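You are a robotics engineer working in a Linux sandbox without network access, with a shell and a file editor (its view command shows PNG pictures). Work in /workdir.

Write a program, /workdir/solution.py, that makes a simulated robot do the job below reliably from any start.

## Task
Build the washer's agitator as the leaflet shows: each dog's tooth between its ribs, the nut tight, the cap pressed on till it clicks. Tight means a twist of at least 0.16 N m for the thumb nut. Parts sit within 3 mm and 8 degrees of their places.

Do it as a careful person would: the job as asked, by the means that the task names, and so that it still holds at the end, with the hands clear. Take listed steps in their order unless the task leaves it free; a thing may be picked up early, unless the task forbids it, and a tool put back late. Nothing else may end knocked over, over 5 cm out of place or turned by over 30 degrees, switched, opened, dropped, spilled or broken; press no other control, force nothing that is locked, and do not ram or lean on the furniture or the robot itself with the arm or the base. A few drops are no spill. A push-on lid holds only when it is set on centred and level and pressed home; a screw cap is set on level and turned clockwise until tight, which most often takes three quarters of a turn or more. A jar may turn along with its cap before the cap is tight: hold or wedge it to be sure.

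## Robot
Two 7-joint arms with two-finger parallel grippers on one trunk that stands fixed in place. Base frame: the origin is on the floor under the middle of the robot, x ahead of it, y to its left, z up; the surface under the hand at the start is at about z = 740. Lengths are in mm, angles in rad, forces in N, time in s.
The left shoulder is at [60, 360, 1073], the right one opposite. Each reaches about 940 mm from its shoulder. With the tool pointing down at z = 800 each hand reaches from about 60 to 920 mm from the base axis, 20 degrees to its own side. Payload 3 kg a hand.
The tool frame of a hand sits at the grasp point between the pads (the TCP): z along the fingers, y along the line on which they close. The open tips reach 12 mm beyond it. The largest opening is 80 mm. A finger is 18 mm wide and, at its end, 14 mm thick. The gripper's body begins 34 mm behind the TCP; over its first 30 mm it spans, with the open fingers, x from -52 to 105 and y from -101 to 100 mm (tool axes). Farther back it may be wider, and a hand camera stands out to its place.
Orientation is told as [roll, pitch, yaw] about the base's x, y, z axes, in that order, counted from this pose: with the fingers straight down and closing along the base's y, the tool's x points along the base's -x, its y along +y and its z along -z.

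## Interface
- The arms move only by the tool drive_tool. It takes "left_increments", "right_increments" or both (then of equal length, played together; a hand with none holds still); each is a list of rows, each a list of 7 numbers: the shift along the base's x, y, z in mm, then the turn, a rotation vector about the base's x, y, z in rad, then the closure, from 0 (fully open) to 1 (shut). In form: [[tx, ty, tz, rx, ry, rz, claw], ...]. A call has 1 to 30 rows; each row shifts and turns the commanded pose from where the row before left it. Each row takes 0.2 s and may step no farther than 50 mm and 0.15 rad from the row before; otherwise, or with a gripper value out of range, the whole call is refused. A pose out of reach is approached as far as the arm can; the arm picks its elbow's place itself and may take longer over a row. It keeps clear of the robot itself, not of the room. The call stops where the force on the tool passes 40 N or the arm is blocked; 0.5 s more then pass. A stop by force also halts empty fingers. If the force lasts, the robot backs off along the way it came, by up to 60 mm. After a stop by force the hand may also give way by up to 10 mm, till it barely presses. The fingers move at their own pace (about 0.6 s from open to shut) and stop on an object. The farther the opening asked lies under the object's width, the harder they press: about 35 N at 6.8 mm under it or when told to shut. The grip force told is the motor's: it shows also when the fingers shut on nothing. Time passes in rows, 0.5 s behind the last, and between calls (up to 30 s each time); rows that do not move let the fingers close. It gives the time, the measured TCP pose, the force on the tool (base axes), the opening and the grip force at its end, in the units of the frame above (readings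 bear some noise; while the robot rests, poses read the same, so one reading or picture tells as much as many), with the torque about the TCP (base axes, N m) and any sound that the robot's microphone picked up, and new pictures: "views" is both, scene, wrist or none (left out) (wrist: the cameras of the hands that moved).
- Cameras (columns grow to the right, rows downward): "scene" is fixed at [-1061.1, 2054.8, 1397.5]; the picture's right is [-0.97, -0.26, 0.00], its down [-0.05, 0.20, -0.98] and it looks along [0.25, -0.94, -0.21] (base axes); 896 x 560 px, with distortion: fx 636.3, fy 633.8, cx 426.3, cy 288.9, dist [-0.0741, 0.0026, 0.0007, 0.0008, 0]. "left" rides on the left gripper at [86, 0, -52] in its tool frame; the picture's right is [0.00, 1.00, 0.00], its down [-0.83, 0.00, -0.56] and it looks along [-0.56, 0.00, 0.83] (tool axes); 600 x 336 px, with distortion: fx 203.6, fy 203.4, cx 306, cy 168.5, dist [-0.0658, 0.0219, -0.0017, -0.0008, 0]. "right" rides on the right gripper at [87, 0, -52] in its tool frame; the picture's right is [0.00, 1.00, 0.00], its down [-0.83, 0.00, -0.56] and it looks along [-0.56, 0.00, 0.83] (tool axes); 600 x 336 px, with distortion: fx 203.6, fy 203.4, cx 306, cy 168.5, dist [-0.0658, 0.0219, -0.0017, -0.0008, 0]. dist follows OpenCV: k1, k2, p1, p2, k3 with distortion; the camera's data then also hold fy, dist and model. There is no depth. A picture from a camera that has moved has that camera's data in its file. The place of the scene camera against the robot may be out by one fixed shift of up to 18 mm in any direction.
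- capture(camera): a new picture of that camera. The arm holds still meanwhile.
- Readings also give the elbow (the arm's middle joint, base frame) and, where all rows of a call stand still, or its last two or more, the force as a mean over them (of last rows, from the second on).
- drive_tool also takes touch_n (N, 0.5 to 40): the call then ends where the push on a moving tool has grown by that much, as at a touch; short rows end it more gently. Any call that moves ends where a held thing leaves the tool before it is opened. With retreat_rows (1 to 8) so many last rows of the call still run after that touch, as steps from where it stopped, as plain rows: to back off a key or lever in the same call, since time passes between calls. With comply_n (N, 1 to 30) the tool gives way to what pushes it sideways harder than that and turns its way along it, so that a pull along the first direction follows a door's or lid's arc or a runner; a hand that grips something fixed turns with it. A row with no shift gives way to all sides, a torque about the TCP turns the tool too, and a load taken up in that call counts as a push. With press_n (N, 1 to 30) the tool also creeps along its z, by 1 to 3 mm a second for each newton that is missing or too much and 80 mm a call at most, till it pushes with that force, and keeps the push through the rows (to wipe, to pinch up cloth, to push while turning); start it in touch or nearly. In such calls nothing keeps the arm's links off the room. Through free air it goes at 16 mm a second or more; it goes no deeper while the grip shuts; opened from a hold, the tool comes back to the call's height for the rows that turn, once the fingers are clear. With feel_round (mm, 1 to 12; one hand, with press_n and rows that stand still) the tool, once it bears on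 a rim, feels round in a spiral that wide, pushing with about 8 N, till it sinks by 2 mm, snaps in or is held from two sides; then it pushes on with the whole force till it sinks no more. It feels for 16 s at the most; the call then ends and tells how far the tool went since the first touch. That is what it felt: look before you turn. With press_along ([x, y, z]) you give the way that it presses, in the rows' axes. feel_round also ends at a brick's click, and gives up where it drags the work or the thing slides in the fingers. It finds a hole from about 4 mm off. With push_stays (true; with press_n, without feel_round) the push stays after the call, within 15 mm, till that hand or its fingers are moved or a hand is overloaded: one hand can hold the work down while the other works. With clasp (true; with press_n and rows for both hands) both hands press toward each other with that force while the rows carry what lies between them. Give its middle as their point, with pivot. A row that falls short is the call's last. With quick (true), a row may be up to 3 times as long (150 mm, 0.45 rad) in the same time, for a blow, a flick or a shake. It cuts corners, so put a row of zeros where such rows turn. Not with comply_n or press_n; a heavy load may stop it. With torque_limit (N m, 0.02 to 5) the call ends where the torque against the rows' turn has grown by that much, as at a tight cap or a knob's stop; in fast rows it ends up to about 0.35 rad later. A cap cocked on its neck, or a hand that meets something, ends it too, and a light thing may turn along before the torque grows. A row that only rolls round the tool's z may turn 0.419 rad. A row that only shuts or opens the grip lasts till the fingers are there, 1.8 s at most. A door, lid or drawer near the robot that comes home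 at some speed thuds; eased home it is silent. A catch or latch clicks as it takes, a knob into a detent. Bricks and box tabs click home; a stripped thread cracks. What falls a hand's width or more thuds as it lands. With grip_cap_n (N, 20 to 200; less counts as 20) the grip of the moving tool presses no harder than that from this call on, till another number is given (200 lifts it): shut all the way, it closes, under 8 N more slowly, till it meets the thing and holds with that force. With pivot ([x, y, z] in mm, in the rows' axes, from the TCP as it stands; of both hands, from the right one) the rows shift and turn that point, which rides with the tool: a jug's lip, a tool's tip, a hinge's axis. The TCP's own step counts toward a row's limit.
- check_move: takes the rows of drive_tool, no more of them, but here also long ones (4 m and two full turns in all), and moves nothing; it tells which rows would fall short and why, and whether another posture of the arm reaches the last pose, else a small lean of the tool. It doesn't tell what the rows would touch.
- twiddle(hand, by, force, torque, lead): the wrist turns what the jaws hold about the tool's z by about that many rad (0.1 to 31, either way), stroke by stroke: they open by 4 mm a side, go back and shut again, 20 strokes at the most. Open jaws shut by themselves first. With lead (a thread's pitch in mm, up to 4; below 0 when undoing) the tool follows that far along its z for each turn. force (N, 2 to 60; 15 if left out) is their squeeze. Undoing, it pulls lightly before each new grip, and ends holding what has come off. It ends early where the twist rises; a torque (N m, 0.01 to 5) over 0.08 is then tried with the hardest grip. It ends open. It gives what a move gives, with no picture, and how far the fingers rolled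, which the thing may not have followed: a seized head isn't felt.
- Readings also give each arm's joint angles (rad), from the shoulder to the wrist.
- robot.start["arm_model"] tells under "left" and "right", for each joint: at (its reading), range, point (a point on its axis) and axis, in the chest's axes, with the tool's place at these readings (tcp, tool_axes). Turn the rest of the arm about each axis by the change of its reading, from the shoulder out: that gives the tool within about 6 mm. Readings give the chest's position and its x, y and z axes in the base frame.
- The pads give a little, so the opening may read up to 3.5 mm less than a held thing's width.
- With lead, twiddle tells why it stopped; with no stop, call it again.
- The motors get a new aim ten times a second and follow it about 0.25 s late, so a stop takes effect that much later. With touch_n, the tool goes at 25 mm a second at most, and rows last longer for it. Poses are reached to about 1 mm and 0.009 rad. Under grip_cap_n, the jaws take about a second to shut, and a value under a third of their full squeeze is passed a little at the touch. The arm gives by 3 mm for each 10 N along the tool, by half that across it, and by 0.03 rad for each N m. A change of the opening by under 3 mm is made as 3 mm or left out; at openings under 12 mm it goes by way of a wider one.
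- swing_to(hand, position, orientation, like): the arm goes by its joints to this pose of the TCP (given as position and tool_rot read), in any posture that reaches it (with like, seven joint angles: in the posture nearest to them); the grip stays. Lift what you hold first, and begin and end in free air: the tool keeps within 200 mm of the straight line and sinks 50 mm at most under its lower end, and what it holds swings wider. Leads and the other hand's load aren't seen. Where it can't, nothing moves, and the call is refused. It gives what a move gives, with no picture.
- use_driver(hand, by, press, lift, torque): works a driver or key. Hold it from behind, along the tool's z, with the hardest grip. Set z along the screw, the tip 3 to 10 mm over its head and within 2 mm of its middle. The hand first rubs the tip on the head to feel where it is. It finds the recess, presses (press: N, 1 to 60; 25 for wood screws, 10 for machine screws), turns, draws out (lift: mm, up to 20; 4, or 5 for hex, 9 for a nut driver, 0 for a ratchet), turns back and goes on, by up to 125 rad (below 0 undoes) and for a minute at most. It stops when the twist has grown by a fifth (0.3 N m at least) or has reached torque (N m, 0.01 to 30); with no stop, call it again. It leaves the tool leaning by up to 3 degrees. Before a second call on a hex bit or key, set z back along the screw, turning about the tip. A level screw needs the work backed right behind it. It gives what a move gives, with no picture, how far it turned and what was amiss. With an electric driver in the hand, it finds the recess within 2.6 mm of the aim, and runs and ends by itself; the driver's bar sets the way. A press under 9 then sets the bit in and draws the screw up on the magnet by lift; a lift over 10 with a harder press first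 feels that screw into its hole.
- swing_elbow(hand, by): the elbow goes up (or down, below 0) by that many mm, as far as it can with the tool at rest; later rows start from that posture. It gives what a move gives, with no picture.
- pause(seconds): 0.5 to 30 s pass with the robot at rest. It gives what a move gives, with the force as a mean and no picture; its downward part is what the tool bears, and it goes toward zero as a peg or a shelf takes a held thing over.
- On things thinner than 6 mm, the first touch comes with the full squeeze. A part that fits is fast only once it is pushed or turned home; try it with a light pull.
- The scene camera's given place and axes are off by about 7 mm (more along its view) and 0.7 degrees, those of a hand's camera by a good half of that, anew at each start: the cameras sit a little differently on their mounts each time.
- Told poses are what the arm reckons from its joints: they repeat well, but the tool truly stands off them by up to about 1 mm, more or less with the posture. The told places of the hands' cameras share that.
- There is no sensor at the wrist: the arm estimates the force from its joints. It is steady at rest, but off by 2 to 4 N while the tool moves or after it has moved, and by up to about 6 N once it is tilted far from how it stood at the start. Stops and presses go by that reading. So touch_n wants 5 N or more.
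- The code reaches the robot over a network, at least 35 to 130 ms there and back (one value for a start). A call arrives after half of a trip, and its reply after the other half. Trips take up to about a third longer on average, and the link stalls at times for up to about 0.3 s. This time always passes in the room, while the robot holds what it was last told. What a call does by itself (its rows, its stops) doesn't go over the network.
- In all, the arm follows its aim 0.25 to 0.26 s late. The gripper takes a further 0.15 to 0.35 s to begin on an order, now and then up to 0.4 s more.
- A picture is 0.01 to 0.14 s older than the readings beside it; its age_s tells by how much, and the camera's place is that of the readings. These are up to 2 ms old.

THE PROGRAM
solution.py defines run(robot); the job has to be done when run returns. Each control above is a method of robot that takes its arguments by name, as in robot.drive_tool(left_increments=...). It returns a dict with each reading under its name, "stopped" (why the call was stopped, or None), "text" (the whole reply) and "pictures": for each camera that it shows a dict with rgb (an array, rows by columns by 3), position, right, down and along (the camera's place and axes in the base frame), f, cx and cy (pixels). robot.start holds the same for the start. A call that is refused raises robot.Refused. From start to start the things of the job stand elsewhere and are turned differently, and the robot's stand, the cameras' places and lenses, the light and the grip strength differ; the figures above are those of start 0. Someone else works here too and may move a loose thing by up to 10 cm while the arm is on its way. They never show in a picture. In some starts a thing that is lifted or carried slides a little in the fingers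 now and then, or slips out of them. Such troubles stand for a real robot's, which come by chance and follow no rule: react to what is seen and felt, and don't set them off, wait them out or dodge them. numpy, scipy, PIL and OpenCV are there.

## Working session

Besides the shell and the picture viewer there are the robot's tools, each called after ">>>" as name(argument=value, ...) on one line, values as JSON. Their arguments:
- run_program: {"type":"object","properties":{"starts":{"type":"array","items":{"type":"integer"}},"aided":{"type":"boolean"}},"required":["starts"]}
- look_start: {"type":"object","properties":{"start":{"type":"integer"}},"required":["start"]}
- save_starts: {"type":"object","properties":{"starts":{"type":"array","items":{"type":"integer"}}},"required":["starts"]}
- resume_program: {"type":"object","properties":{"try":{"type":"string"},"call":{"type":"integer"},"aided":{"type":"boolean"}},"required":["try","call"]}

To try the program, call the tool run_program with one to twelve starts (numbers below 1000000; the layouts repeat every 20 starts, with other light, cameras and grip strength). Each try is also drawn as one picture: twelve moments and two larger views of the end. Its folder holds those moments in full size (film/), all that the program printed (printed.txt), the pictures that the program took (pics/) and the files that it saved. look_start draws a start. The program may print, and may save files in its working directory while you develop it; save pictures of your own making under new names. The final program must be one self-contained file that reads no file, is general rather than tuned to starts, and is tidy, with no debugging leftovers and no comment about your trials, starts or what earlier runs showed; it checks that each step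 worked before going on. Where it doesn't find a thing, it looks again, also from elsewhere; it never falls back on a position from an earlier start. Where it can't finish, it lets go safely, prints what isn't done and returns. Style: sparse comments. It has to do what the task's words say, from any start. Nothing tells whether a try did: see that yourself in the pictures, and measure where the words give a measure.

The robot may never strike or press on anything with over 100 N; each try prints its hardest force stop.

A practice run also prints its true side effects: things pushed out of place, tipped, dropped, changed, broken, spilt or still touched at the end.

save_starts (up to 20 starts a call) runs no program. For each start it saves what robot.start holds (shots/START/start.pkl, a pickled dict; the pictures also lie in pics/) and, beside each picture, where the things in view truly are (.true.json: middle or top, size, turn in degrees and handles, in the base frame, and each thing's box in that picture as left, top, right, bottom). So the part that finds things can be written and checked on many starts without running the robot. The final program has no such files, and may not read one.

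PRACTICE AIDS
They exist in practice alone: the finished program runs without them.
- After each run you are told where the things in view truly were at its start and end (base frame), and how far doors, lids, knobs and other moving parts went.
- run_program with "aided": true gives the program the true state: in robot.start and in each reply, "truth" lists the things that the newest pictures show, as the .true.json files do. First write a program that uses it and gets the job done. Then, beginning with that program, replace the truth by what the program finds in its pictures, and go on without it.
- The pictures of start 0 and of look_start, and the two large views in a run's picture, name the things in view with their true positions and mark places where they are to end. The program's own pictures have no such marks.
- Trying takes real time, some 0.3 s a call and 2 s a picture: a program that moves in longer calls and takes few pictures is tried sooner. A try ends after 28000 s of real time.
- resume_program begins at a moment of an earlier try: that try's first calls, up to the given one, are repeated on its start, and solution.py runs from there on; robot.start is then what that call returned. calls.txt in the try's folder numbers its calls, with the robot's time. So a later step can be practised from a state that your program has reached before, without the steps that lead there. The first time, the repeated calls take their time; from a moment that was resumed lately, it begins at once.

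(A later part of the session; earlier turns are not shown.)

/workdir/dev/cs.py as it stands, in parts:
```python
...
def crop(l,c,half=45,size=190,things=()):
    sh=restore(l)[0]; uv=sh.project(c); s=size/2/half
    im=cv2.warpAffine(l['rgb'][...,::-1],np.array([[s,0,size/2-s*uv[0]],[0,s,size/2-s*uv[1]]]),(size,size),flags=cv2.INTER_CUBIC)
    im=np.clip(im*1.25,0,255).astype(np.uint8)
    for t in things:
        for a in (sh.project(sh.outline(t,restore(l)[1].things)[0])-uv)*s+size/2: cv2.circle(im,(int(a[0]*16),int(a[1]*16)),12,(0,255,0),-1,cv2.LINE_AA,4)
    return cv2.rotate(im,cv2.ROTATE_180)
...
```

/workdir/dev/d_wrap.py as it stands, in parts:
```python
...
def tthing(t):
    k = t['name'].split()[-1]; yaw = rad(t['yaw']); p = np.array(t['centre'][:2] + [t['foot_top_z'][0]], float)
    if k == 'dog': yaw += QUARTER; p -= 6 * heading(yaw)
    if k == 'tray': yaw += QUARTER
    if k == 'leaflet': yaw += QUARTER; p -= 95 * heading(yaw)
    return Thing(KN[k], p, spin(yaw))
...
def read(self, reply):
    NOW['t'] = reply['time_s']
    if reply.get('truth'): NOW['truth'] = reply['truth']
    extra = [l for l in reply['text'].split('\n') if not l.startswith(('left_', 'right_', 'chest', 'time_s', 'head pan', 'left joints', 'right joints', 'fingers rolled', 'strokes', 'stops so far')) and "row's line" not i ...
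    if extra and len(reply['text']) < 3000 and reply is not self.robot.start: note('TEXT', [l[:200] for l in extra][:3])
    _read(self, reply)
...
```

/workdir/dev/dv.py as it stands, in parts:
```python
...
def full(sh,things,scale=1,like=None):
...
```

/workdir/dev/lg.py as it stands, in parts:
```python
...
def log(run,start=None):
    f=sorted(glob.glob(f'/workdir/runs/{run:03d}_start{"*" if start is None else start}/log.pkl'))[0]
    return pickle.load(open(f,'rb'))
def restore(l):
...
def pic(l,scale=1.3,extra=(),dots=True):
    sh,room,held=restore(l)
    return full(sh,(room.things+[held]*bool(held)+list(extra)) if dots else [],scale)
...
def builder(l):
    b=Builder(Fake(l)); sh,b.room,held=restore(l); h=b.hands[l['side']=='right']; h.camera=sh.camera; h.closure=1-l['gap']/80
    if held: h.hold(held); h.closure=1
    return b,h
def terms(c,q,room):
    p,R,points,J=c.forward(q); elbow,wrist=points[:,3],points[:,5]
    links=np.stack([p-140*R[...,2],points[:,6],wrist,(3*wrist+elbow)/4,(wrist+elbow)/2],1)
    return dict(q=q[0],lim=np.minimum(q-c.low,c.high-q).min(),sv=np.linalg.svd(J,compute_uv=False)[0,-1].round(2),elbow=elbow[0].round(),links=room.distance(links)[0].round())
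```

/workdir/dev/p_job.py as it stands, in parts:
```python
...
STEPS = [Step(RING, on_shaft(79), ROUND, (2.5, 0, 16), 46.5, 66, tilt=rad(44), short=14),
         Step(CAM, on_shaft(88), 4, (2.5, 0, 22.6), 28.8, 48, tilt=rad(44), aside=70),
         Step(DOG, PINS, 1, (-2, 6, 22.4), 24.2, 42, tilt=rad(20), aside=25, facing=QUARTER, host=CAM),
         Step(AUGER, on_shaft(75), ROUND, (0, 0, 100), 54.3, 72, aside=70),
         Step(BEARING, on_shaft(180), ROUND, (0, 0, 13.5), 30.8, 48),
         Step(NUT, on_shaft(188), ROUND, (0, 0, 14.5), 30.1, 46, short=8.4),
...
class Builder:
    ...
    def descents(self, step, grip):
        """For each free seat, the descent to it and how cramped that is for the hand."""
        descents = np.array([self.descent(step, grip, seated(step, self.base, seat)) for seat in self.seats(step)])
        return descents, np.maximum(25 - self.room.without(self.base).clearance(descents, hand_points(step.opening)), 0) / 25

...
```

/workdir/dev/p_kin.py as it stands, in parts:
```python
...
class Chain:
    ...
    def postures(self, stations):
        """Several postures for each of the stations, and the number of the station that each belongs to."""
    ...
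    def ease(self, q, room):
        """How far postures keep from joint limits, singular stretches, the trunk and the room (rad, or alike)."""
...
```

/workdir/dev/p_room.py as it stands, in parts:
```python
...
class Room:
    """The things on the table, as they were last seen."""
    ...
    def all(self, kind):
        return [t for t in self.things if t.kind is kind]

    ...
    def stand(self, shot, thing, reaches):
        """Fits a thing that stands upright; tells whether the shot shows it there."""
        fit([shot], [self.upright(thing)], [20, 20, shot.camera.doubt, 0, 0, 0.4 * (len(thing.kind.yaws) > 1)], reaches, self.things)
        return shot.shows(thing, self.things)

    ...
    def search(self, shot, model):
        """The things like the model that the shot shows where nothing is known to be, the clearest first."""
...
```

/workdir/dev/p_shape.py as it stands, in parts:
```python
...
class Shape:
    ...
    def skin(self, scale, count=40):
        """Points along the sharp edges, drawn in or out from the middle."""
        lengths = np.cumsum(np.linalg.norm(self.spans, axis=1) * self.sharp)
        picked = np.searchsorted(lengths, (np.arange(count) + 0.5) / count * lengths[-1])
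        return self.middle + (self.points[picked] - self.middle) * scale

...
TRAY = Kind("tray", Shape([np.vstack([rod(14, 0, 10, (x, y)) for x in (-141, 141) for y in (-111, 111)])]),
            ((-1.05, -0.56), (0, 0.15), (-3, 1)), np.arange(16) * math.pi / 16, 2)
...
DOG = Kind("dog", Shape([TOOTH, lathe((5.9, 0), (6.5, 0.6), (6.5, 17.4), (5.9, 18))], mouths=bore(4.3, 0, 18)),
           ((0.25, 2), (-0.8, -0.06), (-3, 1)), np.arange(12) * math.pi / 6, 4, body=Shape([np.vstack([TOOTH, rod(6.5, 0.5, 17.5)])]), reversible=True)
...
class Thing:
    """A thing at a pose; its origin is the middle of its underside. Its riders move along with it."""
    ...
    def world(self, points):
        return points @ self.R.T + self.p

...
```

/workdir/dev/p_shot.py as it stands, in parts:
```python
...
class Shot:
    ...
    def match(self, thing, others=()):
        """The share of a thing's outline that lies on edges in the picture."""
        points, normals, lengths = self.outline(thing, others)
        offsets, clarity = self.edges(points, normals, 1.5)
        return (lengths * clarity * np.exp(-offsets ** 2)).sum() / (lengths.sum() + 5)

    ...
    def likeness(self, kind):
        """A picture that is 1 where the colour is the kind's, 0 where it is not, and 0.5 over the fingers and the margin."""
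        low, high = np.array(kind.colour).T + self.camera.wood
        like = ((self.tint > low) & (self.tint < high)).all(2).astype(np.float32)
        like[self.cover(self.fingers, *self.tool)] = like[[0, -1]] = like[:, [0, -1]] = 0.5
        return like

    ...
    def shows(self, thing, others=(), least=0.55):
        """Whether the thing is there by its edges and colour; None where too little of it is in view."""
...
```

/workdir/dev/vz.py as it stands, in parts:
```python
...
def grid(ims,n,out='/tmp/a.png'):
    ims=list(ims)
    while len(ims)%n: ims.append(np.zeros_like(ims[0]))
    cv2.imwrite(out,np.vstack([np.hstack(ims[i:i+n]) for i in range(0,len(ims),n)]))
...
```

>>> run_program(starts=[0,4,8,12,14,17], aided=true)

```text
start 0: the program ran to its end; ended at 913 s after 508 calls; force stops 0; side effects: agit dog on the floor; picture: runs/027_start0/film.png
truly, at the start (base frame, mm): agitator base middle [448.0, 19.0, 841.0], turned 100.0 degrees; thrust ring middle [583.0, 252.0, 748.0], turned -98.0 degrees; ratchet cam middle [589.0, 357.0, 753.0], turned -98.0 degrees; ratchet dog middle [424.0, 367.0, 753.0], turned -88.0 degrees; ratchet dog middle [413.0, 291.0, 753.0], turned -113.0 degrees; ratchet dog middle [493.0, 355.0, 753.0], turned -106.0 degrees; ratchet dog middle [482.0, 284.0, 753.0], turned -78.0 degrees; spiral auger middle [581.0, -317.0, 796.0], turned -89.0 degrees; agitator cap middle [452.0, -387.0, 767.0], turned -89.0 degrees; blue auger tray middle [521.0, -318.0, 746.0], turned -89.0 degrees; blue ratchet tray middle [508.0, 323.0, 746.0], turned -98.0 degrees; agitator leaflet middle [843.0, -16.0, 873.0], turned -75.0 degrees
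truly, at the end (base frame, mm): agitator base middle [448.0, 19.0, 841.0], turned 100.0 degrees; ratchet cam middle [448.0, 19.0, 837.0], turned -81.0 degrees; ratchet dog middle [436.0, -9.0, 843.0], turned -128.0 degrees; ratchet dog middle [313.0, 198.0, 5.0], turned -60.0 degrees; ratchet dog middle [476.0, 6.0, 843.0], turned -41.0 degrees; ratchet dog middle [461.0, 47.0, 843.0], turned 54.0 degrees; spiral auger middle [581.0, -317.0, 796.0], turned -89.0 degrees; bronze bearing middle [444.0, -244.0, 748.0], turned -89.0 degrees; thumb nut middle [420.0, -312.0, 751.0], turned -89.0 degrees; agitator cap middle [452.0, -387.0, 767.0], turned -89.0 degrees
truly, parts that move: brown carton back top flap turns from 90 (shut) to 0 (open) degrees: 0 at the start, 0 to 0 on the way, 0 at the end; brown carton back wall turns from 90 (shut) to 0 (open) degrees: 178 at the start, 178 to 178 on the way, 178 at the end; brown carton right bottom flap turns from 90 (shut) to 0 (open) degrees: -0 at the start, -0 to -0 on the way, -0 at the end; brown carton back bottom flap turns from 90 (shut) to 0 (open) degrees: 0 at the start, 0 to 0 on the way, 0 at the end; brown carton right top flap turns from 90 (shut) to 0 (open) degrees: -0 at the start, -0 to -0 on the way, -0 at the end; brown carton right wall turns from 90 (shut) to 0 (open) degrees: 2 at the start, 2 to 2 on the way, 2 at the end
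Stopped, as the dog is not found. Not done: dog, auger, bearing, thumb nut, cap.
cpu 128

start 4: the program ran to its end; ended at 2810 s after 1415 calls; force stops 2, the hardest at 43 N; side effects: none; picture: runs/027_start4/film.png
truly, at the start (base frame, mm): agitator base middle [585.0, -55.0, 841.0], turned -3.0 degrees; thrust ring middle [635.0, 156.0, 748.0], turned -89.0 degrees; ratchet cam middle [624.0, 261.0, 753.0], turned -89.0 degrees; ratchet dog middle [460.0, 246.0, 753.0], turned -79.0 degrees; ratchet dog middle [461.0, 168.0, 753.0], turned -104.0 degrees; ratchet dog middle [530.0, 244.0, 753.0], turned -97.0 degrees; ratchet dog middle [531.0, 172.0, 753.0], turned -69.0 degrees; spiral auger middle [619.0, -314.0, 796.0], turned -83.0 degrees; bronze bearing middle [475.0, -257.0, 748.0], turned -83.0 degrees; thumb nut middle [459.0, -327.0, 751.0], turned -83.0 degrees; agitator cap middle [499.0, -398.0, 767.0], turned -83.0 degrees; blue ratchet tray middle [550.0, 215.0, 746.0], turned -89.0 degrees; blue auger tray middle [559.0, -322.0, 746.0], turned -83.0 degrees
truly, at the end (base frame, mm): agitator base middle [585.0, -55.0, 841.0], turned -3.0 degrees; spiral auger middle [585.0, -54.0, 868.0], turned -27.0 degrees; bronze bearing middle [585.0, -55.0, 924.0], turned -80.0 degrees; thumb nut middle [585.0, -55.0, 944.0], turned -87.0 degrees; agitator cap middle [499.0, -398.0, 767.0], turned -83.0 degrees
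#41 dog is not where it was; #72 left arm finds no way; #82 left arm finds no way; #202 e is no room for the fingers at the thumb nut; #230 right hand did not get through: stopped in row 12 (right; #245 right hand did not get through: stopped in row 14 (right; #266 left hand did not get through: out of reach; #266 left hand did not get through: out of reach; #266 left hand did not get through: out of reach; #266 left hand did not get through: out of reach; #266 left hand did not get through: out of reach; #266 left hand did not get through: out of reach; #266 left hand did not get through: out of reach; #266 left hand did not get through: out of reach; Stopped, as the left hand did not get through: out of reach. Not done: thumb nut, cap.
On clearing the hands: the left hand did not get through: out of reach.
On clearing the hands: the left hand did not get through: out of reach.
cpu 573

start 8: the program ran to its end; ended at 1006 s after 453 calls; force stops 0; side effects: none; picture: runs/027_start8/film.png
truly, at the start (base frame, mm): agitator base middle [483.0, 38.0, 841.0], turned -85.0 degrees; thrust ring middle [570.0, 250.0, 748.0], turned -96.0 degrees; ratchet cam middle [571.0, 356.0, 753.0], turned -96.0 degrees; ratchet dog middle [406.0, 359.0, 753.0], turned -86.0 degrees; ratchet dog middle [398.0, 281.0, 753.0], turned -111.0 degrees; ratchet dog middle [475.0, 350.0, 753.0], turned -104.0 degrees; ratchet dog middle [468.0, 278.0, 753.0], turned -76.0 degrees; spiral auger middle [573.0, -254.0, 796.0], turned -89.0 degrees; bronze bearing middle [437.0, -180.0, 748.0], turned -89.0 degrees; thumb nut middle [413.0, -247.0, 751.0], turned -89.0 degrees; agitator cap middle [443.0, -323.0, 767.0], turned -89.0 degrees; blue ratchet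 tray middle [491.0, 319.0, 746.0], turned -96.0 degrees; agitator leaflet middle [818.0, -76.0, 873.0], turned -80.0 degrees; blue auger tray middle [513.0, -254.0, 746.0], turned -89.0 degrees
truly, at the end (base frame, mm): agitator base middle [483.0, 38.0, 841.0], turned -85.0 degrees; thrust ring middle [572.0, 250.0, 748.0], turned -96.0 degrees; ratchet cam middle [573.0, 355.0, 753.0], turned -96.0 degrees; ratchet dog middle [408.0, 358.0, 753.0], turned -86.0 degrees; ratchet dog middle [400.0, 280.0, 753.0], turned -111.0 degrees; ratchet dog middle [477.0, 349.0, 753.0], turned -104.0 degrees; ratchet dog middle [470.0, 277.0, 753.0], turned -76.0 degrees; spiral auger middle [573.0, -254.0, 796.0], turned -89.0 degrees; bronze bearing middle [437.0, -180.0, 748.0], turned -89.0 degrees; thumb nut middle [413.0, -247.0, 751.0], turned -89.0 degrees; agitator cap middle [443.0, -323.0, 767.0], turned -89.0 degrees
#15 thrust ring is not where it was; #23 fingers meet something at the thrust ring; #31 fingers meet something at the thrust ring; #39 fingers meet something at the thrust ring; #47 fingers meet something at the thrust ring; #55 fingers meet something at the thrust ring; #63 fingers meet something at the thrust ring; #71 fingers meet something at the thrust ring; #79 fingers meet something at the thrust ring; #87 fingers meet something at the thrust ring; #95 fingers meet something at the thrust ring; #103 fingers meet something at the thrust ring; Stopped, as the fingers meet something at the thrust ring. Not done: thrust ring, cam, dog, auger, bearing, thumb nut, cap.
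cpu 302

start 12: the program ran to its end; ended at 2209 s after 1107 calls; force stops 0; side effects: none; picture: runs/027_start12/film.png
truly, at the start (base frame, mm): agitator base middle [462.0, -67.0, 841.0], turned -102.0 degrees; thrust ring middle [528.0, 160.0, 748.0], turned -97.0 degrees; ratchet cam middle [530.0, 265.0, 753.0], turned -97.0 degrees; ratchet dog middle [365.0, 271.0, 753.0], turned -87.0 degrees; ratchet dog middle [356.0, 194.0, 753.0], turned -112.0 degrees; ratchet dog middle [435.0, 261.0, 753.0], turned -105.0 degrees; ratchet dog middle [426.0, 189.0, 753.0], turned -77.0 degrees; spiral auger middle [527.0, -386.0, 796.0], turned -85.0 degrees; bronze bearing middle [385.0, -324.0, 748.0], turned -85.0 degrees; thumb nut middle [367.0, -393.0, 751.0], turned -85.0 degrees; agitator cap middle [403.0, -466.0, 767.0], turned -85.0 degrees; blue ratchet tray middle [450.0, 229.0, 746.0], turned -97.0 degrees; agitator leaflet middle [764.0, 56.0, 873.0], turned -99.0 degrees; blue auger tray middle [467.0, -392.0, 746.0], turned -85.0 degrees
truly, at the end (base frame, mm): agitator base middle [459.0, -66.0, 841.0], turned -102.0 degrees; spiral auger middle [459.0, -65.0, 868.0], turned -104.0 degrees; agitator cap middle [458.0, -66.0, 936.0], turned -97.0 degrees
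#15 thrust ring has been moved; Stopped, as the cap is not found. Not done: cap.
cpu 380

start 14: the program ran to its end; ended at 970 s after 541 calls; force stops 0; side effects: agit dog is still touched; picture: runs/027_start14/film.png
truly, at the start (base frame, mm): agitator base middle [469.0, -60.0, 841.0], turned 93.0 degrees; thrust ring middle [628.0, 191.0, 748.0], turned -93.0 degrees; ratchet cam middle [623.0, 297.0, 753.0], turned -93.0 degrees; ratchet dog middle [459.0, 291.0, 753.0], turned -83.0 degrees; ratchet dog middle [455.0, 213.0, 753.0], turned -108.0 degrees; ratchet dog middle [528.0, 285.0, 753.0], turned -101.0 degrees; ratchet dog middle [525.0, 213.0, 753.0], turned -73.0 degrees; spiral auger middle [619.0, -321.0, 796.0], turned -83.0 degrees; bronze bearing middle [475.0, -264.0, 748.0], turned -83.0 degrees; thumb nut middle [459.0, -333.0, 751.0], turned -83.0 degrees; agitator cap middle [498.0, -405.0, 767.0], turned -83.0 degrees; blue ratchet tray middle [546.0, 255.0, 746.0], turned -93.0 degrees; blue auger tray middle [559.0, -328.0, 746.0], turned -83.0 degrees
truly, at the end (base frame, mm): agitator base middle [469.0, -59.0, 841.0], turned 93.0 degrees; ratchet cam middle [469.0, -60.0, 837.0], turned -177.0 degrees; ratchet dog middle [496.0, -75.0, 843.0], turned -42.0 degrees; ratchet dog middle [484.0, -34.0, 843.0], turned 49.0 degrees; ratchet dog middle [454.0, -86.0, 843.0], turned -132.0 degrees; ratchet dog middle [18.0, 102.0, 145.0], turned -15.0 degrees; spiral auger middle [619.0, -321.0, 796.0], turned -83.0 degrees; bronze bearing middle [475.0, -264.0, 748.0], turned -83.0 degrees; thumb nut middle [459.0, -333.0, 751.0], turned -83.0 degrees; agitator cap middle [498.0, -405.0, 767.0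], turned -83.0 degrees
truly, parts that move: brown carton right wall turns from 90 (shut) to 0 (open) degrees: 2 at the start, 2 to 2 on the way, 2 at the end; brown carton right bottom flap turns from 90 (shut) to 0 (open) degrees: -0 at the start, -0 to -0 on the way, -0 at the end; brown carton back wall turns from 90 (shut) to 0 (open) degrees: 178 at the start, 178 to 178 on the way, 178 at the end; brown carton back top flap turns from 90 (shut) to 0 (open) degrees: 0 at the start, 0 to 0 on the way, 0 at the end; brown carton right top flap turns from 90 (shut) to 0 (open) degrees: -0 at the start, -0 to -0 on the way, -0 at the end; brown carton back bottom flap turns from 90 (shut) to 0 (open) degrees: 0 at the start, 0 to 0 on the way, 0 at the end
Stopped, as the dog is not found. Not done: dog, auger, bearing, thumb nut, cap.
cpu 140

start 17: the program ran to its end; ended at 1895 s after 1002 calls; force stops 0; side effects: none; picture: runs/027_start17/film.png
truly, at the start (base frame, mm): agitator base middle [542.0, -21.0, 841.0], turned 160.0 degrees; thrust ring middle [651.0, 205.0, 748.0], turned -88.0 degrees; ratchet cam middle [636.0, 310.0, 753.0], turned -88.0 degrees; ratchet dog middle [473.0, 289.0, 753.0], turned -78.0 degrees; ratchet dog middle [476.0, 212.0, 753.0], turned -103.0 degrees; ratchet dog middle [543.0, 290.0, 753.0], turned -96.0 degrees; ratchet dog middle [546.0, 218.0, 753.0], turned -68.0 degrees; spiral auger middle [630.0, -307.0, 796.0], turned -91.0 degrees; bronze bearing middle [496.0, -230.0, 748.0], turned -91.0 degrees; thumb nut middle [470.0, -297.0, 751.0], turned -91.0 degrees; agitator cap middle [499.0, -374.0, 767.0], turned -91.0 degrees; blue ratchet tray middle [563.0, 262.0, 746.0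], turned -88.0 degrees; agitator leaflet middle [887.0, -69.0, 873.0], turned -90.0 degrees; blue auger tray middle [570.0, -307.0, 746.0], turned -91.0 degrees
truly, at the end (base frame, mm): agitator base middle [542.0, -21.0, 841.0], turned 160.0 degrees; spiral auger middle [543.0, -21.0, 868.0], turned -83.0 degrees; bronze bearing middle [543.0, -21.0, 924.0], turned -85.0 degrees; thumb nut middle [542.0, -21.0, 944.0], turned -51.0 degrees; agitator cap middle [499.0, -374.0, 767.0], turned -91.0 degrees
Stopped, as the thumb nut is not found. Not done: thumb nut, cap.
cpu 302
```

```bash
cd /workdir/runs; F='DROP|UPSET|examine|rescue|grasps|down|check|no view|swing'; for s in 0 14; do echo == $s; grep -E "$F" 027_start$s/notes.txt | grep -v slipped | cut -c1-135 | head -34; done; echo == 8; grep -v TEXT 027_start8/notes.txt | cut -c1-200 | head -14
```

```text
== 0
116 #16 DROP thrust ring [449.7, 22.9, 936.6]
147 #21 check ring err[ 0.6  0.8 -0.   0. ] base err[0.2 1.  0.5 0.1] [-0.6 -0.1 -0.5] 0.00 0.91 0.69 [True, True, True, True] True
169 #24 DROP cam [448.2, 17.5, 969.6]
200 #29 check cam err[0.3 0.4 0.5 0.2] base err[0.3 0.9 0.5 0.1] [-0.  -0.4  0. ] 0.06 0.29 0.71 [True, True, True, True] True
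221 #32 DROP dog [438.0, -6.2, 891.4]
252 #37 check dog err[ 33.9  49.7  -3.1 175.4] cam err[0.1 0.5 0.6 0.9] [-0.2 -0.  -3.6] -7.53 0.69 0.32 [False, False, None, False] Fa
252 #37 check dog err[  -7.5   42.    -0.8 -101.5] cam err[0.2 0.5 0.6 0.4] [-0.2  0.1 -1.4] -13.89 0.99 0.42 [False, False, False, Fal
252 #37 check dog err[-0.1  0.6  1.1 -1.3] cam err[0.2 0.5 0.6 0.6] [-0.4  0.3  0.5] -3.99 0.98 0.75 [True, True, True, True] True
252 #37 check dog err[41.5  7.9 -1.4 92.2] cam err[0.2 0.5 0.6 0.3] [ 0.   0.1 -2.1] -0.04 0.48 0.42 [False, False, False, False] False
278 #40 DROP dog [474.1, 7.0, 870.0]
307 #45 check dog err[-6.6 42.4 -3.  90.1] cam err[ 0.2  0.4  0.8 -0.3] [-0.1  0.1 -3.8] -4.56 0.38 0.33 [False, False, None, False] Fa
307 #45 check dog err[  -7.3   42.2   -1.5 -103.1] cam err[ 0.2  0.5  0.9 -0.3] [-0.1  0.1 -2.4] -14.82 0.79 0.41 [False, False, False,
307 #45 check dog err[0.5 0.5 1.  1.4] cam err[ 0.2  0.5  0.8 -0.2] [-0.3 -0.   0.2] -3.39 0.45 0.72 [True, True, True, True] True
346 #51 check dog err[0.3 0.2 2.1 3. ] cam err[ 0.3  0.3  1.6 -0.2] [ 0.  -0.3  0.5] 3.18 0.93 0.77 [None, True] True
364 #53 DROP dog [400.5, 44.9, 985.3]
400 #58 check dog err[-41.9  -6.6  -1.3  76.7] cam err[0.4 0.4 1.1 0. ] [ 0.2 -0.  -2.4] -13.29 0.79 0.41 [False, False, False, False] 
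696 #102 examine [647.6 682.6 746.1] None None
722 #106 examine [578.7 678.4 750.3] None None
748 #110 examine [495.4 713.9 750.3] None None
761 #110 swing left 
794 #117 examine [578.9 674.3 752.4] None None
820 #121 examine [578.7 682.6 746.1] None None
850 #125 examine [641.3 684.6 752.4] None None
906 #131 swing left 
== 14
115 #16 DROP thrust ring [470.0, -56.8, 897.5]
149 #21 check ring err[ 0.  -0.2 -0.2  0. ] base err[-0.1  0.2 -0.  -0.3] [ 0.1  0.5 -0.1] 0.00 1.59 0.76 [True, True, True, True] True
182 #24 DROP cam [466.8, -58.8, 940.5]
215 #29 check cam err[0.1 0.1 0.3 0.5] base err[-0.  -0.8 -0.1 -0.4] [ 0.1 -0.1  0.3] -0.19 0.23 0.73 [True, True, True, True] True
257 #35 check dog err[-1.1  0.3  0.7 -0. ] cam err[-0.1  0.7  1.3 -0. ] [-0.3 -0.4 -0.6] -0.00 1.05 0.77 [True, True] True
292 #41 check dog err[-0.1  0.1  1.2  1. ] cam err[-1.  -0.   1.1 -0.1] [ 0.2 -0.   0.1] 2.05 0.70 0.79 [None, True] True
300 #41 swing left 
316 #43 DROP dog [487.6, 80.0, 983.6]
380 #51 examine [469.2 190.4 752.4] dog err[-0.7  0.5  0.9 -0.6] [-0. -0.  1.]
423 #57 check dog err[-1.2 -0.   1.3 -0.2] cam err[-0.8  0.6  1.2  0.3] [-0.  -0.2  0.1] -0.49 1.01 0.79 [None, True] True
440 #59 DROP dog [424.8, -27.4, 984.7]
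468 #61 swing right 
484 #64 check dog err[-41.5  -1.8  -1.2  78. ] cam err[ 0.6 -0.2  0.1  0.4] [-0.3 -0.5 -1.3] -11.40 1.75 0.33 [False, False, False, Fal
648 #91 swing right 
659 #92 swing right 
773 #110 examine [549.6 655.6 752.4] None None
804 #114 examine [695.6 624.2 752.4] None None
836 #118 examine [626.8 624.3 752.4] None None
885 #125 examine [626.8 624.2 752.4] None None
917 #129 examine [626.7 624.2 752.4] None None
949 #133 examine [570.4 620.1 750.3] None None
== 8
74 #13 surveyed tray[ 513. -257.] tray[ 513. -257.] base[484.  39.] cam[573. 362.] cap[ 443. -323.] ring[572. 255.] nut[ 413. -247.] bear[ 437. -180.] dog[393. 290.] dog[463. 281.] leaf[723. -95.] aug
107 #15 UPSET the thrust ring is not where it was
126 #19 hunt [570.2 251.2 740. ] tray[ 513. -256.] tray[ 513. -256.] base[482.  38.] cam[570. 359.] cap[ 443. -323.] nut[ 413. -247.] bear[ 437. -181.] dog[389. 287.] dog[460. 279.] leaf[723. -95.] au
152 #23 examine [565.1 254.6 748.3] ring err[-0.2  1.3 -0.2  0. ] [ 0. -0.  1.]
152 #23 grasps 60
173 #23 rescue [569.8 251.3 753.1] [163.9  -8. ] 46.50 0.14 0.13
180 #23 down l[570.  251.1 757.1] az-196 g58.0 3.96
182 #23 UPSET the fingers meet something at the thrust ring
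205 #27 hunt [569.8 251.3 740. ] tray[ 513. -256.] tray[ 513. -256.] base[483.  38.] cam[571. 359.] cap[ 443. -323.] nut[ 413. -247.] bear[ 436. -181.] dog[389. 286.] dog[460. 279.] leaf[723. -95.] au
232 #31 examine [564.7 259.  748.3] ring err[0.1 1.1 0.1 0. ] [ 0. -0.  1.]
232 #31 grasps 60
251 #31 rescue [570.1 251.2 753.4] [-173.7   -8. ] 46.50 0.14 0.13
258 #31 down l[570.6 251.  757.1] az-173 g58.0 3.73
260 #31 UPSET the fingers meet something at the thrust ring
```

```bash
cd /workdir/dev; export OMP_NUM_THREADS=1 OPENBLAS_NUM_THREADS=1; cat > t23.py <<'E'
from lg import *
L=log(27,8)
for i in (0,1,7,8): print(i,L[i]['side'],[(t[0][0],t[0][1][:2].round()) for t in L[i]['room'] if t[0][0]=='tray'])
sh=restore(L[0])[0]; r=Room(); print([(t.p,t.yaw,sh.match(t)) for t in r.search(sh,Thing(TRAY,np.zeros(3),np.eye(3)))])
T=[tthing(t) for t in L[0]['truth'] if t['name'].endswith('tray')]
for t in T: print(t.p,sh.match(t),sh.shows(t),Room().stand(sh,t,(8,5,3,2,1.5)),sh.match(t),sh.read(sh.likeness(TRAY),t.world(t.kind.body.skin(.8))).mean())
cv2.imwrite('/tmp/a.png',np.hstack([full(sh,T,1.3),full(sh,[],1.3,like=TRAY)]))
E
python t23.py; cd ../runs;  F='DROP|UPSET|examine|rescue|grasps|down|no view|swing|click|twiddle'; for s in 12 17; do echo == $s; grep -E "$F" 027_start$s/notes.txt | grep -v slipped | cut -c1-125 | head -44; done
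```

```text
0 left []
1 left [('tray', array([491., 317.])), ('tray', array([ 509., -257.]))]
7 right [('tray', array([492., 321.])), ('tray', array([ 513., -255.]))]
8 right [('tray', array([ 514., -262.])), ('tray', array([ 514., -262.]))]
[(array([490.947, 317.221, 729.501]), -0.10664580773158903, np.float64(0.9025011514025331)), (array([ 509.251, -257.208,  730.539]), 0.003630640124585711, np.float64(0.8742152089043352))]
[491. 319. 740.] 0.2596628836255896 False True 0.9006589111768107 1.0
== 12
104 #15 UPSET the thrust ring has been moved
148 #19 DROP thrust ring [458.2, -67.5, 929.2]
200 #26 DROP cam [459.5, 105.6, 986.0]
262 #34 examine [493.2 181.6 744. ] cam err[ 0.1 -0.2  1.   0.4] [-0. -0.  1.]
369 #47 DROP dog [422.2, -5.0, 985.4]
447 #59 examine [421.3  52.  750.3] dog err[0.1 0.3 1.3 0. ] [-0.  0.  1.]
447 #59 UPSET (rescue) the left arm finds no way
447 #59 grasps 31
462 #59 rescue [415.4  54.4 752. ] [160.   0.] 12.50 0.07 0.07
468 #59 down l[415.6  54.5 752.4] az-200 g24.1 0.40
480 #60 put_down l[514.4 219.9 755.9] az-180 g12.6 0.00 0.04 -1.10
528 #67 examine [519.3 218.6 752.4] dog err[-0.1  0.2  1.3  0.4] [-0. -0.  1.]
583 #75 DROP dog [441.7, 229.6, 984.0]
648 #82 swing left 
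652 #83 examine [438.6 244.9 750.3] dog TILT90 mid[-0.1 -0.5  1.1] [-0.2 -1.   0. ]
652 #83 grasps 40
664 #83 rescue [440.9 243.8 759.1] [-173.6  -24. ] 24.20 0.37 0.35
669 #83 down l[441.1 243.9 758.7] az187 g36.0 -0.41
688 #84 put_down l[497.9 228.5 760.6] az480 g23.1 52.00 0.27 0.74
742 #91 examine [499.9 224.  752.4] dog TILT180 mid[-0.5 -0.3  1.1] [-0. -0.  1.]
753 #91 swing left 
800 #97 swing left 
812 #99 DROP dog [370.7, 153.0, 986.1]
872 #106 swing left 
876 #107 examine [357.6 191.8 752.4] dog err[ 0.1 -0.5  1.3 -0.1] [-0.  0.  1.]
887 #107 swing left 
894 #107 swing left 
953 #115 DROP auger [527.8, -211.5, 1063.1]
997 #123 examine [ 529.6 -312.3  769.9] auger err[-0.1  0.9  0.9  0. ] [0. 0. 1.]
1063 #130 DROP bearing [447.4, -107.3, 975.4]
1134 #142 examine [ 417.4 -215.8  744. ] bearing err[-0.1  0.9  0.5  0. ] [ 0. -0.  1.]
1199 #150 DROP thumb nut [461.3, -65.1, 944.7]
1266 #162 examine [461.9 -68.5 960.6] nut err[-0.3  0.7  1.2  0. ] [ 0. -0.  1.]
1266 #162 grasps 60
1290 #162 rescue [461.7 -66.1 945. ] [176.7   0. ] 30.10 0.17 0.16
1297 #162 down r[461.5 -65.9 942.6] az177 g42.5 -2.38
1308 #163 put_down r[ 499.8 -380.4  756.3] az180 g30.3 0.00 0.56 -0.70
1354 #170 examine [ 499.9 -379.9  755.5] nut err[0.  0.1 0.6 0. ] [ 0. -0.  1.]
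1449 #173 twiddle r[458.8 -66.  948. ] az297 g47.3 5.26 None
1514 #173 twiddle r[458.6 -65.5 944.8] az307 g47.3 2.06 None
1541 #173 twiddle r[459.2 -65.6 944.1] az398 g46.6 1.36 the twist at the wrist rose to the torque asked for
1565 #177 DROP cap [457.5, -64.9, 992.9]
1627 #186 examine [456.1 -66.3 968.6] None None
1674 #194 examine [456.1 -66.3 968.6] None None
== 17
115 #16 DROP thrust ring [542.3, -19.3, 904.8]
174 #24 DROP cam [543.3, -16.9, 928.9]
198 #25 swing right 
241 #31 DROP dog [536.7, 248.2, 983.8]
303 #39 examine [537.6 289.  752.4] dog err[-0.8 -0.4  0.6 -0.3] [-0.  0.  1.]
399 #53 DROP dog [544.2, 219.9, 984.9]
458 #61 examine [542.2 214.7 752.4] dog err[-1.4 -0.7  1.1  0.1] [-0. -0.  1.]
512 #67 swing left 
580 #76 DROP auger [542.1, -20.6, 1029.6]
671 #86 DROP bearing [543.6, -19.3, 932.4]
720 #93 DROP thumb nut [544.4, -20.0, 975.8]
826 #109 examine [328.9  98.1 744. ] None None
844 #109 swing right 
864 #112 no view [809.2  29.2 810.7] 0 10
864 #112 no view [809.2  29.2 810.7] -90 10
864 #112 no view [809.2  29.2 810.7] 90 10
896 #117 no view [830.   -4.2 848.2] 0 10
896 #117 no view [830.   -4.2 848.2] -90 10
896 #117 no view [830.   -4.2 848.2] 90 10
896 #117 no view [830.   -4.2 848.2] 180 10
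948 #124 examine [330.1  85.3 744. ] None None
1005 #132 examine [334.3  20.8 744. ] None None
1029 #135 no view [ 846.7 -220.   835.7] 0 10
1040 #135 swing right 
1044 #135 swing right 
1049 #135 swing right 
1049 #135 no view [ 846.7 -220.   835.7] -90 10
1054 #135 swing right 
1058 #135 swing right 
1060 #135 swing right 
1060 #135 no view [ 846.7 -220.   835.7] 90 10
1066 #135 swing right 
1070 #135 swing right 
1072 #135 swing right 
1087 #136 swing right 
1099 #137 swing right 
1101 #137 swing right 
1108 #137 swing right 
1121 #138 swing right 
1129 #140 examine [ 816.3 -186.6  796.4] None None
1129 #140 no view [ 859.2 -120.   864.8] 0 10
1129 #140 no view [ 859.2 -120.   864.8] -90 10
1129 #140 no view [ 859.2 -120.   864.8] 90 10
1140 #140 swing right 
```

View /tmp/a.png

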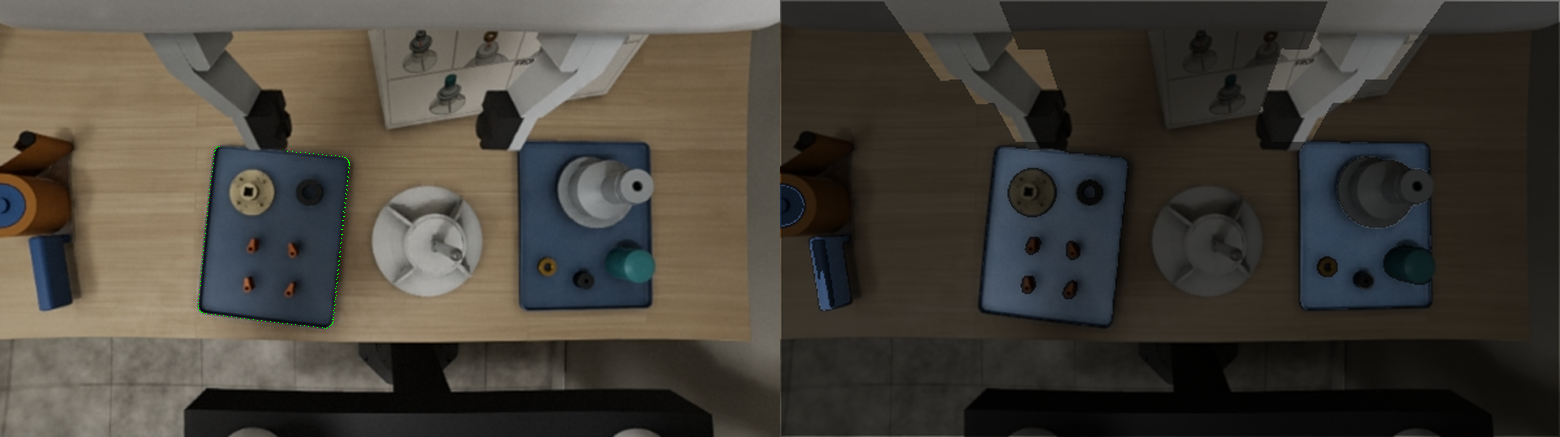

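```bash
cd /workdir/runs; F='DROP|UPSET|examine|rescue|grasps|down|no view|swing|click|twiddle|stopped|reach'; grep -E "$F" 027_start4/notes.txt | grep -v slipped | grep -v dropped | cut -c1-170 | awk '!/swing/ || !s[$2]++' | head -90
```

```text
126 #16 DROP thrust ring [586.1, -53.4, 921.3]
182 #23 DROP cam [510.9, -51.3, 984.8]
208 #24 swing right 
268 #35 examine [493.   45.2 744. ] cam err[-0.4 -0.5  1.   0.1] [0. 0. 1.]
344 #40 swing left 
347 #41 UPSET the dog is not where it was
405 #49 examine [459.  167.4 752.4] dog err[-0.9 -0.2  1.2 -0.5] [-0.  0.  1.]
437 #53 DROP dog [568.4, -77.5, 871.4]
578 #72 UPSET the left arm finds no way
578 #72 DROP dog [459.7, 245.6, 984.3]
640 #80 examine [459.  243.6 752.4] dog err[-0.5 -0.1  1.2 -0.5] [-0.  0.  1.]
661 #82 UPSET the left arm finds no way
679 #84 put_down l[497.7 219.2 766.5] az30 g24.1 20.00 0.01 -0.22
723 #91 examine [499.5 218.2 752.4] dog err[ 0.1 -0.7  1.2 -0.1] [-0. -0.  1.]
734 #91 UPSET (rescue) the right arm finds no way
734 #91 grasps 44
744 #91 rescue [502.  214.1 757.5] [118.9  -8. ] 12.50 0.10 0.07
750 #91 down r[502.  214.4 757.4] az119 g24.5 -0.10
765 #92 put_down r[ 425.2 -142.6  753.6] az150 g12.6 -8.00 0.04 -0.55
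782 #93 swing right 
812 #99 examine [ 422.  -140.   750.3] dog err[-0.  -0.   0.3 -0.2] [-0. -0.  1.]
871 #108 DROP auger [585.1, -55.9, 1061.0]
994 #120 swing left 
1006 #122 examine [288.5 217.6 744. ] None None
1033 #123 swing right 
1047 #126 examine [275.6 -53.8 744. ] None None
1078 #130 examine [ 301.4 -183.1  744. ] None None
1097 #130 swing right 
1160 #137 examine [269.5 247.1 744. ] None None
1194 #141 examine [282.4 -50.2 769.9] None None
1278 #150 swing left 
1293 #151 swing left 
1296 #152 examine [263.4 272.9 744. ] None None
1316 #152 swing left 
1340 #156 examine [276.3 195.4 744. ] None None
1373 #160 examine [586.6 -50.2 943.8] auger TILT12 mid[-0.3 -0.7  0.7] [ 0.2 -0.1  1. ]
1373 #160 grasps 60
1401 #160 rescue [569.1 -49.1 940.9] [157.3  16. ] 54.30 0.00 0.00
1407 #160 down r[569.  -48.8 939.3] az158 g65.8 -1.60
1420 #161 put_down r[ 600.2 -299.4  840.9] az150 g54.2 4.00 0.01 0.43
1461 #168 examine [ 601.9 -298.2  769.9] auger err[-0.6 -0.4  0.4  0. ] [-0. -0.  1.]
1528 #175 DROP bearing [585.7, -55.0, 975.0]
1574 #182 DROP thumb nut [585.0, -55.0, 977.0]
1620 #190 no view [ 830.7 -125.8  869. ] 0 10
1635 #192 swing right 
1639 #193 examine [ 853.7 -157.2  900.7] None None
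1677 #197 examine [306.2  70.7 744. ] None None
1710 #200 no view [792.5  12.5 785.7] 0 10
1710 #200 no view [792.5  12.5 785.7] -90 10
1721 #200 swing left 
1729 #200 no view [792.5  12.5 785.7] 90 10
1741 #200 no view [792.5  12.5 785.7] 180 10
1744 #200 no view [809.2 -12.5 839.8] 0 10
1750 #201 no view [809.2 -12.5 839.8] 90 10
1754 #202 examine [826.5 -15.3 851.4] nut err[250.   33.  -80.1   0. ] [ 0.9 -0.2  0.5]
1754 #202 grasps 0
1754 #202 UPSET there is no room for the fingers at the thumb nut
1768 #202 swing right 
1771 #203 no view [835. -22. 740.] 0 20
1771 #203 no view [835. -22. 740.] -90 20
1771 #203 no view [835. -22. 740.] 90 20
1786 #206 no view [805.  -16.7 848.2] 0 10
1793 #207 no view [805.  -16.7 848.2] 90 10
1796 #208 examine [845.3 -59.6 879.9] None None
1803 #208 no view [784.2  12.5 798.2] 0 10
1820 #209 swing left 
1829 #209 no view [784.2  12.5 798.2] 90 10
1845 #210 examine [813.   18.3 827. ] None None
1868 #211 swing right 
1874 #211 no view [ 800.8 -195.8  789.8] -90 10
1888 #211 no view [ 800.8 -195.8  789.8] 90 10
1903 #212 examine [ 792.3 -167.   789.9] None None
1916 #212 swing right 
1930 #215 no view [ 825.8 -228.3  835.7] 0 10
1940 #215 swing right 
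1948 #215 no view [ 825.8 -228.3  835.7] -90 10
1964 #215 no view [ 825.8 -228.3  835.7] 90 10
1980 #216 no view [ 834.2 -128.3  869. ] 0 10
1992 #216 swing right 
2006 #217 swing right 
2016 #218 swing right 
2020 #219 examine [ 851.5 -159.8  897.8] None None
2020 #219 no view [ 859.2 -165.8  894. ] 0 10
2020 #219 no view [ 859.2 -165.8  894. ] -90 10
2020 #219 no view [ 859.2 -165.8  894. ] 90 10
2063 #223 swing right 
2081 #224 swing right 
2087 #224 no view [621.7 -17.5 773.2] -90 10
2117 #225 swing right 
2123 #225 no view [621.7 -17.5 773.2] 180 10
```

```bash
cd /workdir/runs; grep -E "#(40|41|71|72) " 027_start4/notes.txt | cut -c1-200; grep -E -B2 "UPSET.*through" 027_start4/notes.txt | cut -c1-330 | head -24; cd ../dev; export OMP_NUM_THREADS=1 OPENBLAS_NUM_THREADS=1; cat > t23.py <<'E'
from lg import *
L=log(27,4)
cv2.imwrite('/tmp/a.png',np.vstack([np.hstack([pic(L[i],1.2) for i in p]) for p in ((40,41),(230,266))]))
for i in (72,82,230,245,266): print(i,L[i]['side'],L[i]['tcp'],L[i]['q'])
E
python t23.py
```

```text
337 #40 check cam err[-0.5 -0.2  1.7 -0. ] base err[-0.9  0.   0.9  0.4] [-0.2 -0.4  0.9] -0.38 0.58 0.70 [True, True] True
344 #40 swing left 
347 #41 UPSET the dog is not where it was
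574 #72 pregrasp l[459.5 245.9 788.5] az-78 g42.3 dog err[ 0.  -1.6  0.   1.4]
578 #72 UPSET the left arm finds no way
578 #72 DROP dog [459.7, 245.6, 984.3]
582 #72 UPSET the dog has slipped out of the fingers
2174 #230 swing right 
2178 #230 TEXT ['stopped in row 12 (right hand): the force on the tool passed its limit at 40 N (the readings are from after the stop); the commanded pose is now the measured one']
2178 #230 UPSET the right hand did not get through: stopped in row 12 (right hand): the force on the tool passed its limit at 40 N (the readings are from after the stop); the commanded pose is now the measured one
--
2418 #245 swing right 
2421 #245 TEXT ['stopped in row 14 (right hand): the force on the tool passed its limit at 43 N (the readings are from after the stop); the commanded pose is now the measured one']
2421 #245 UPSET the right hand did not get through: stopped in row 14 (right hand): the force on the tool passed its limit at 43 N (the readings are from after the stop); the commanded pose is now the measured one
--
2762 #265 no view [621.7 -17.5 773.2] 180 10
2774 #266 TEXT ['left hand out of reach, approached as far as the arm can: row 3 (row 3: the arm is stretched; short by 38.0 mm and 0.0 rad)']
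2774 #266 UPSET the left hand did not get through: out of reach
2777 #266 TEXT ['left hand out of reach, approached as far as the arm can: row 1 (row 1: the arm is stretched; short by 34.0 mm and 0.0 rad)']
2777 #266 UPSET the left hand did not get through: out of reach
2779 #266 TEXT ['left hand out of reach, approached as far as the arm can: row 1 (row 1: the arm is stretched; short by 33.0 mm and 0.0 rad)']
2779 #266 UPSET the left hand did not get through: out of reach
2781 #266 TEXT ['left hand out of reach, approached as far as the arm can: row 1 (row 1: the arm is stretched; short by 31.0 mm and 0.0 rad)']
2781 #266 UPSET the left hand did not get through: out of reach
2783 #266 TEXT ['left hand out of reach, approached as far as the arm can: row 1 (row 1: the arm is stretched; short by 31.0 mm and 0.0 rad)']
2783 #266 UPSET the left hand did not get through: out of reach
2785 #266 TEXT ['left hand out of reach, approached as far as the arm can: row 1 (row 1: the arm is stretched; short by 34.0 mm and 0.0 rad)']
2785 #266 UPSET the left hand did not get through: out of reach
2787 #266 TEXT ['left hand out of reach, approached as far as the arm can: row 1 (row 1: the arm is stretched; short by 33.0 mm and 0.0 rad)']
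2787 #266 UPSET the left hand did not get through: out of reach
2789 #266 TEXT ['left hand out of reach, approached as far as the arm can: row 1 (row 1: the arm is stretched; short by 32.0 mm and 0.0 rad)']
72 left [460.3 246.1 801.1] [-0.141  0.321  0.452  2.487 -0.742  0.688 -0.4  ]
82 left [459.4 246.3 801.6] [ 0.15   0.286  0.176  2.501 -0.604  0.641 -0.483]
230 right [553.  -12.  914.6] [ 0.747  0.412 -0.178  1.913  0.257  0.942  0.768]
245 right [ 828.1 -228.   945.7] [-0.07   0.805  0.354  1.279 -0.346  0.941 -2.8  ]
266 left [769.2  33.6 908.5] [ 0.286  1.089  0.243  0.78  -0.061  1.363  1.131]
```

View /tmp/a.png

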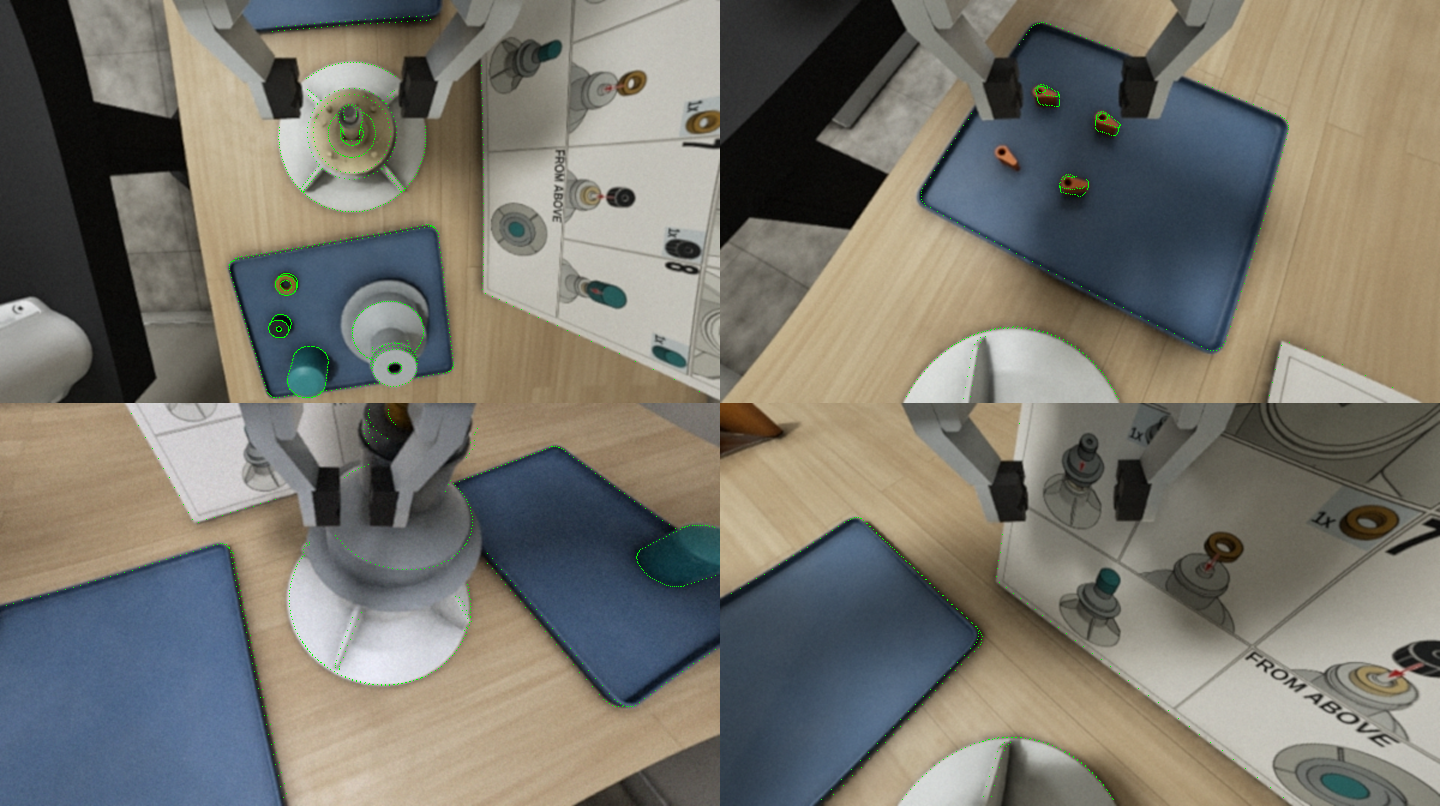

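```bash
cd /workdir/dev; export OMP_NUM_THREADS=1 OPENBLAS_NUM_THREADS=1; grep -n -B4 -A1 "force on the tool" ../runs/027_start4/calls.txt | cut -c1-260 | head -20; cat > t23.py <<'E'
from lg import *
L=log(27,4)
sh,room,_=restore(L[41]); print([(t.p.round(),round(math.degrees(t.yaw))) for t in restore(L[40])[1].all(DOG)])
T=min((tthing(t) for t in L[41]['truth'] if t['name'].endswith('dog')),key=lambda t:np.linalg.norm(t.p[:2]-[455,167])); print(T.p,math.degrees(T.yaw))
print(sh.match(T),room.stand(sh,T,(5,3,2,1.5)),sh.match(T),sh.read(sh.likeness(DOG),T.world(DOG.body.skin(.8))).mean(), np.median(sh.read(sh.tint,T.world(DOG.body.skin(.5))),0)-sh.camera.wood)
print(room.search(sh,Thing(DOG,np.zeros(3),np.eye(3))))
from cs import crop
l2=dict(L[41],rgb=np.repeat((sh.likeness(DOG)*200).astype(np.uint8)[...,None],3,2))
grid([crop(L[41],T.p,20,300,[T]),crop(l2,T.p,20,300)],2)
b,h=builder(L[82]); step=STEPS[2]; D,cr=b.descents(step,step.grip); print(D)
for hh in b.hands:
  for st in D[0]:
    q,o=hh.chain.postures(st[None]); e=hh.chain.ease(q,b.room) if len(q) else []
    print(hh.side,len(q),np.sort(e)[-3:], terms(hh.chain,q[[np.argmax(e)]],b.room) if len(q) else '')
E
python t23.py
```

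```text
[(array([535., 173., 744.]), -153), (array([524., 171., 744.]), 20), (array([525., 246., 744.]), -4), (array([455., 247., 744.]), 7)]
[455.178 169.452 744.   ] -14.000000000000007
0.46216568990299745 True 0.7495815152606728 0.875 [ 0.51  -0.151 -0.257]
[<dv.Thing object at 0x7f7cb2c90440>, <dv.Thing object at 0x7f7cb2c915c0>]
[[[625.227 -90.892 984.4    -0.833   0.349]
  [608.417 -72.388 984.4    -0.833   0.349]
  [608.417 -72.388 856.4    -0.833   0.349]]]
left 0 [] 
left 7 [0.273 0.274 0.277] {'q': array([ 0.704,  0.857, -0.037,  0.949, -0.026,  1.681, -0.157]), 'lim': np.float64(0.8441584329511234), 'sv': np.float64(0.18), 'elbow': array([ 285.,  173., 1218.]), 'links': array([164., 135., 264., 268., 275.])}
left 7 [0.276 0.316 0.321] {'q': array([ 0.431,  1.015,  0.429,  1.073, -0.397,  1.479,  0.012]), 'lim': np.float64(0.7130823199573941), 'sv': np.float64(0.22), 'elbow': array([ 326.,  200., 1176.]), 'links': array([ 83.,  55., 138., 162., 189.])}
right 8 [0.488 0.489 0.507] {'q': array([ 0.376,  0.392, -0.02 ,  1.752,  0.362,  1.158,  1.017]), 'lim': np.float64(1.0596981232212248), 'sv': np.float64(0.41), 'elbow': array([ 244., -289., 1334.]), 'links': array([152., 135., 252., 289., 336.])}
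right 7 [0.496 0.496 0.516] {'q': array([ 0.414,  0.365, -0.02 ,  1.794,  0.372,  1.132,  1.044]), 'lim': np.float64(1.0330502664261345), 'sv': np.float64(0.42), 'elbow': array([ 234., -285., 1339.]), 'links': array([164., 135., 251., 289., 339.])}
right 7 [0.404 0.404 0.404] {'q': array([ 0.857,  0.631, -0.506,  1.815,  0.747,  1.028,  0.768]), 'lim': np.float64(1.0967854044146295), 'sv': np.float64(0.42), 'elbow': array([ 250., -201., 1286.]), 'links': array([ 83.,  55., 130., 183., 246.])}
```

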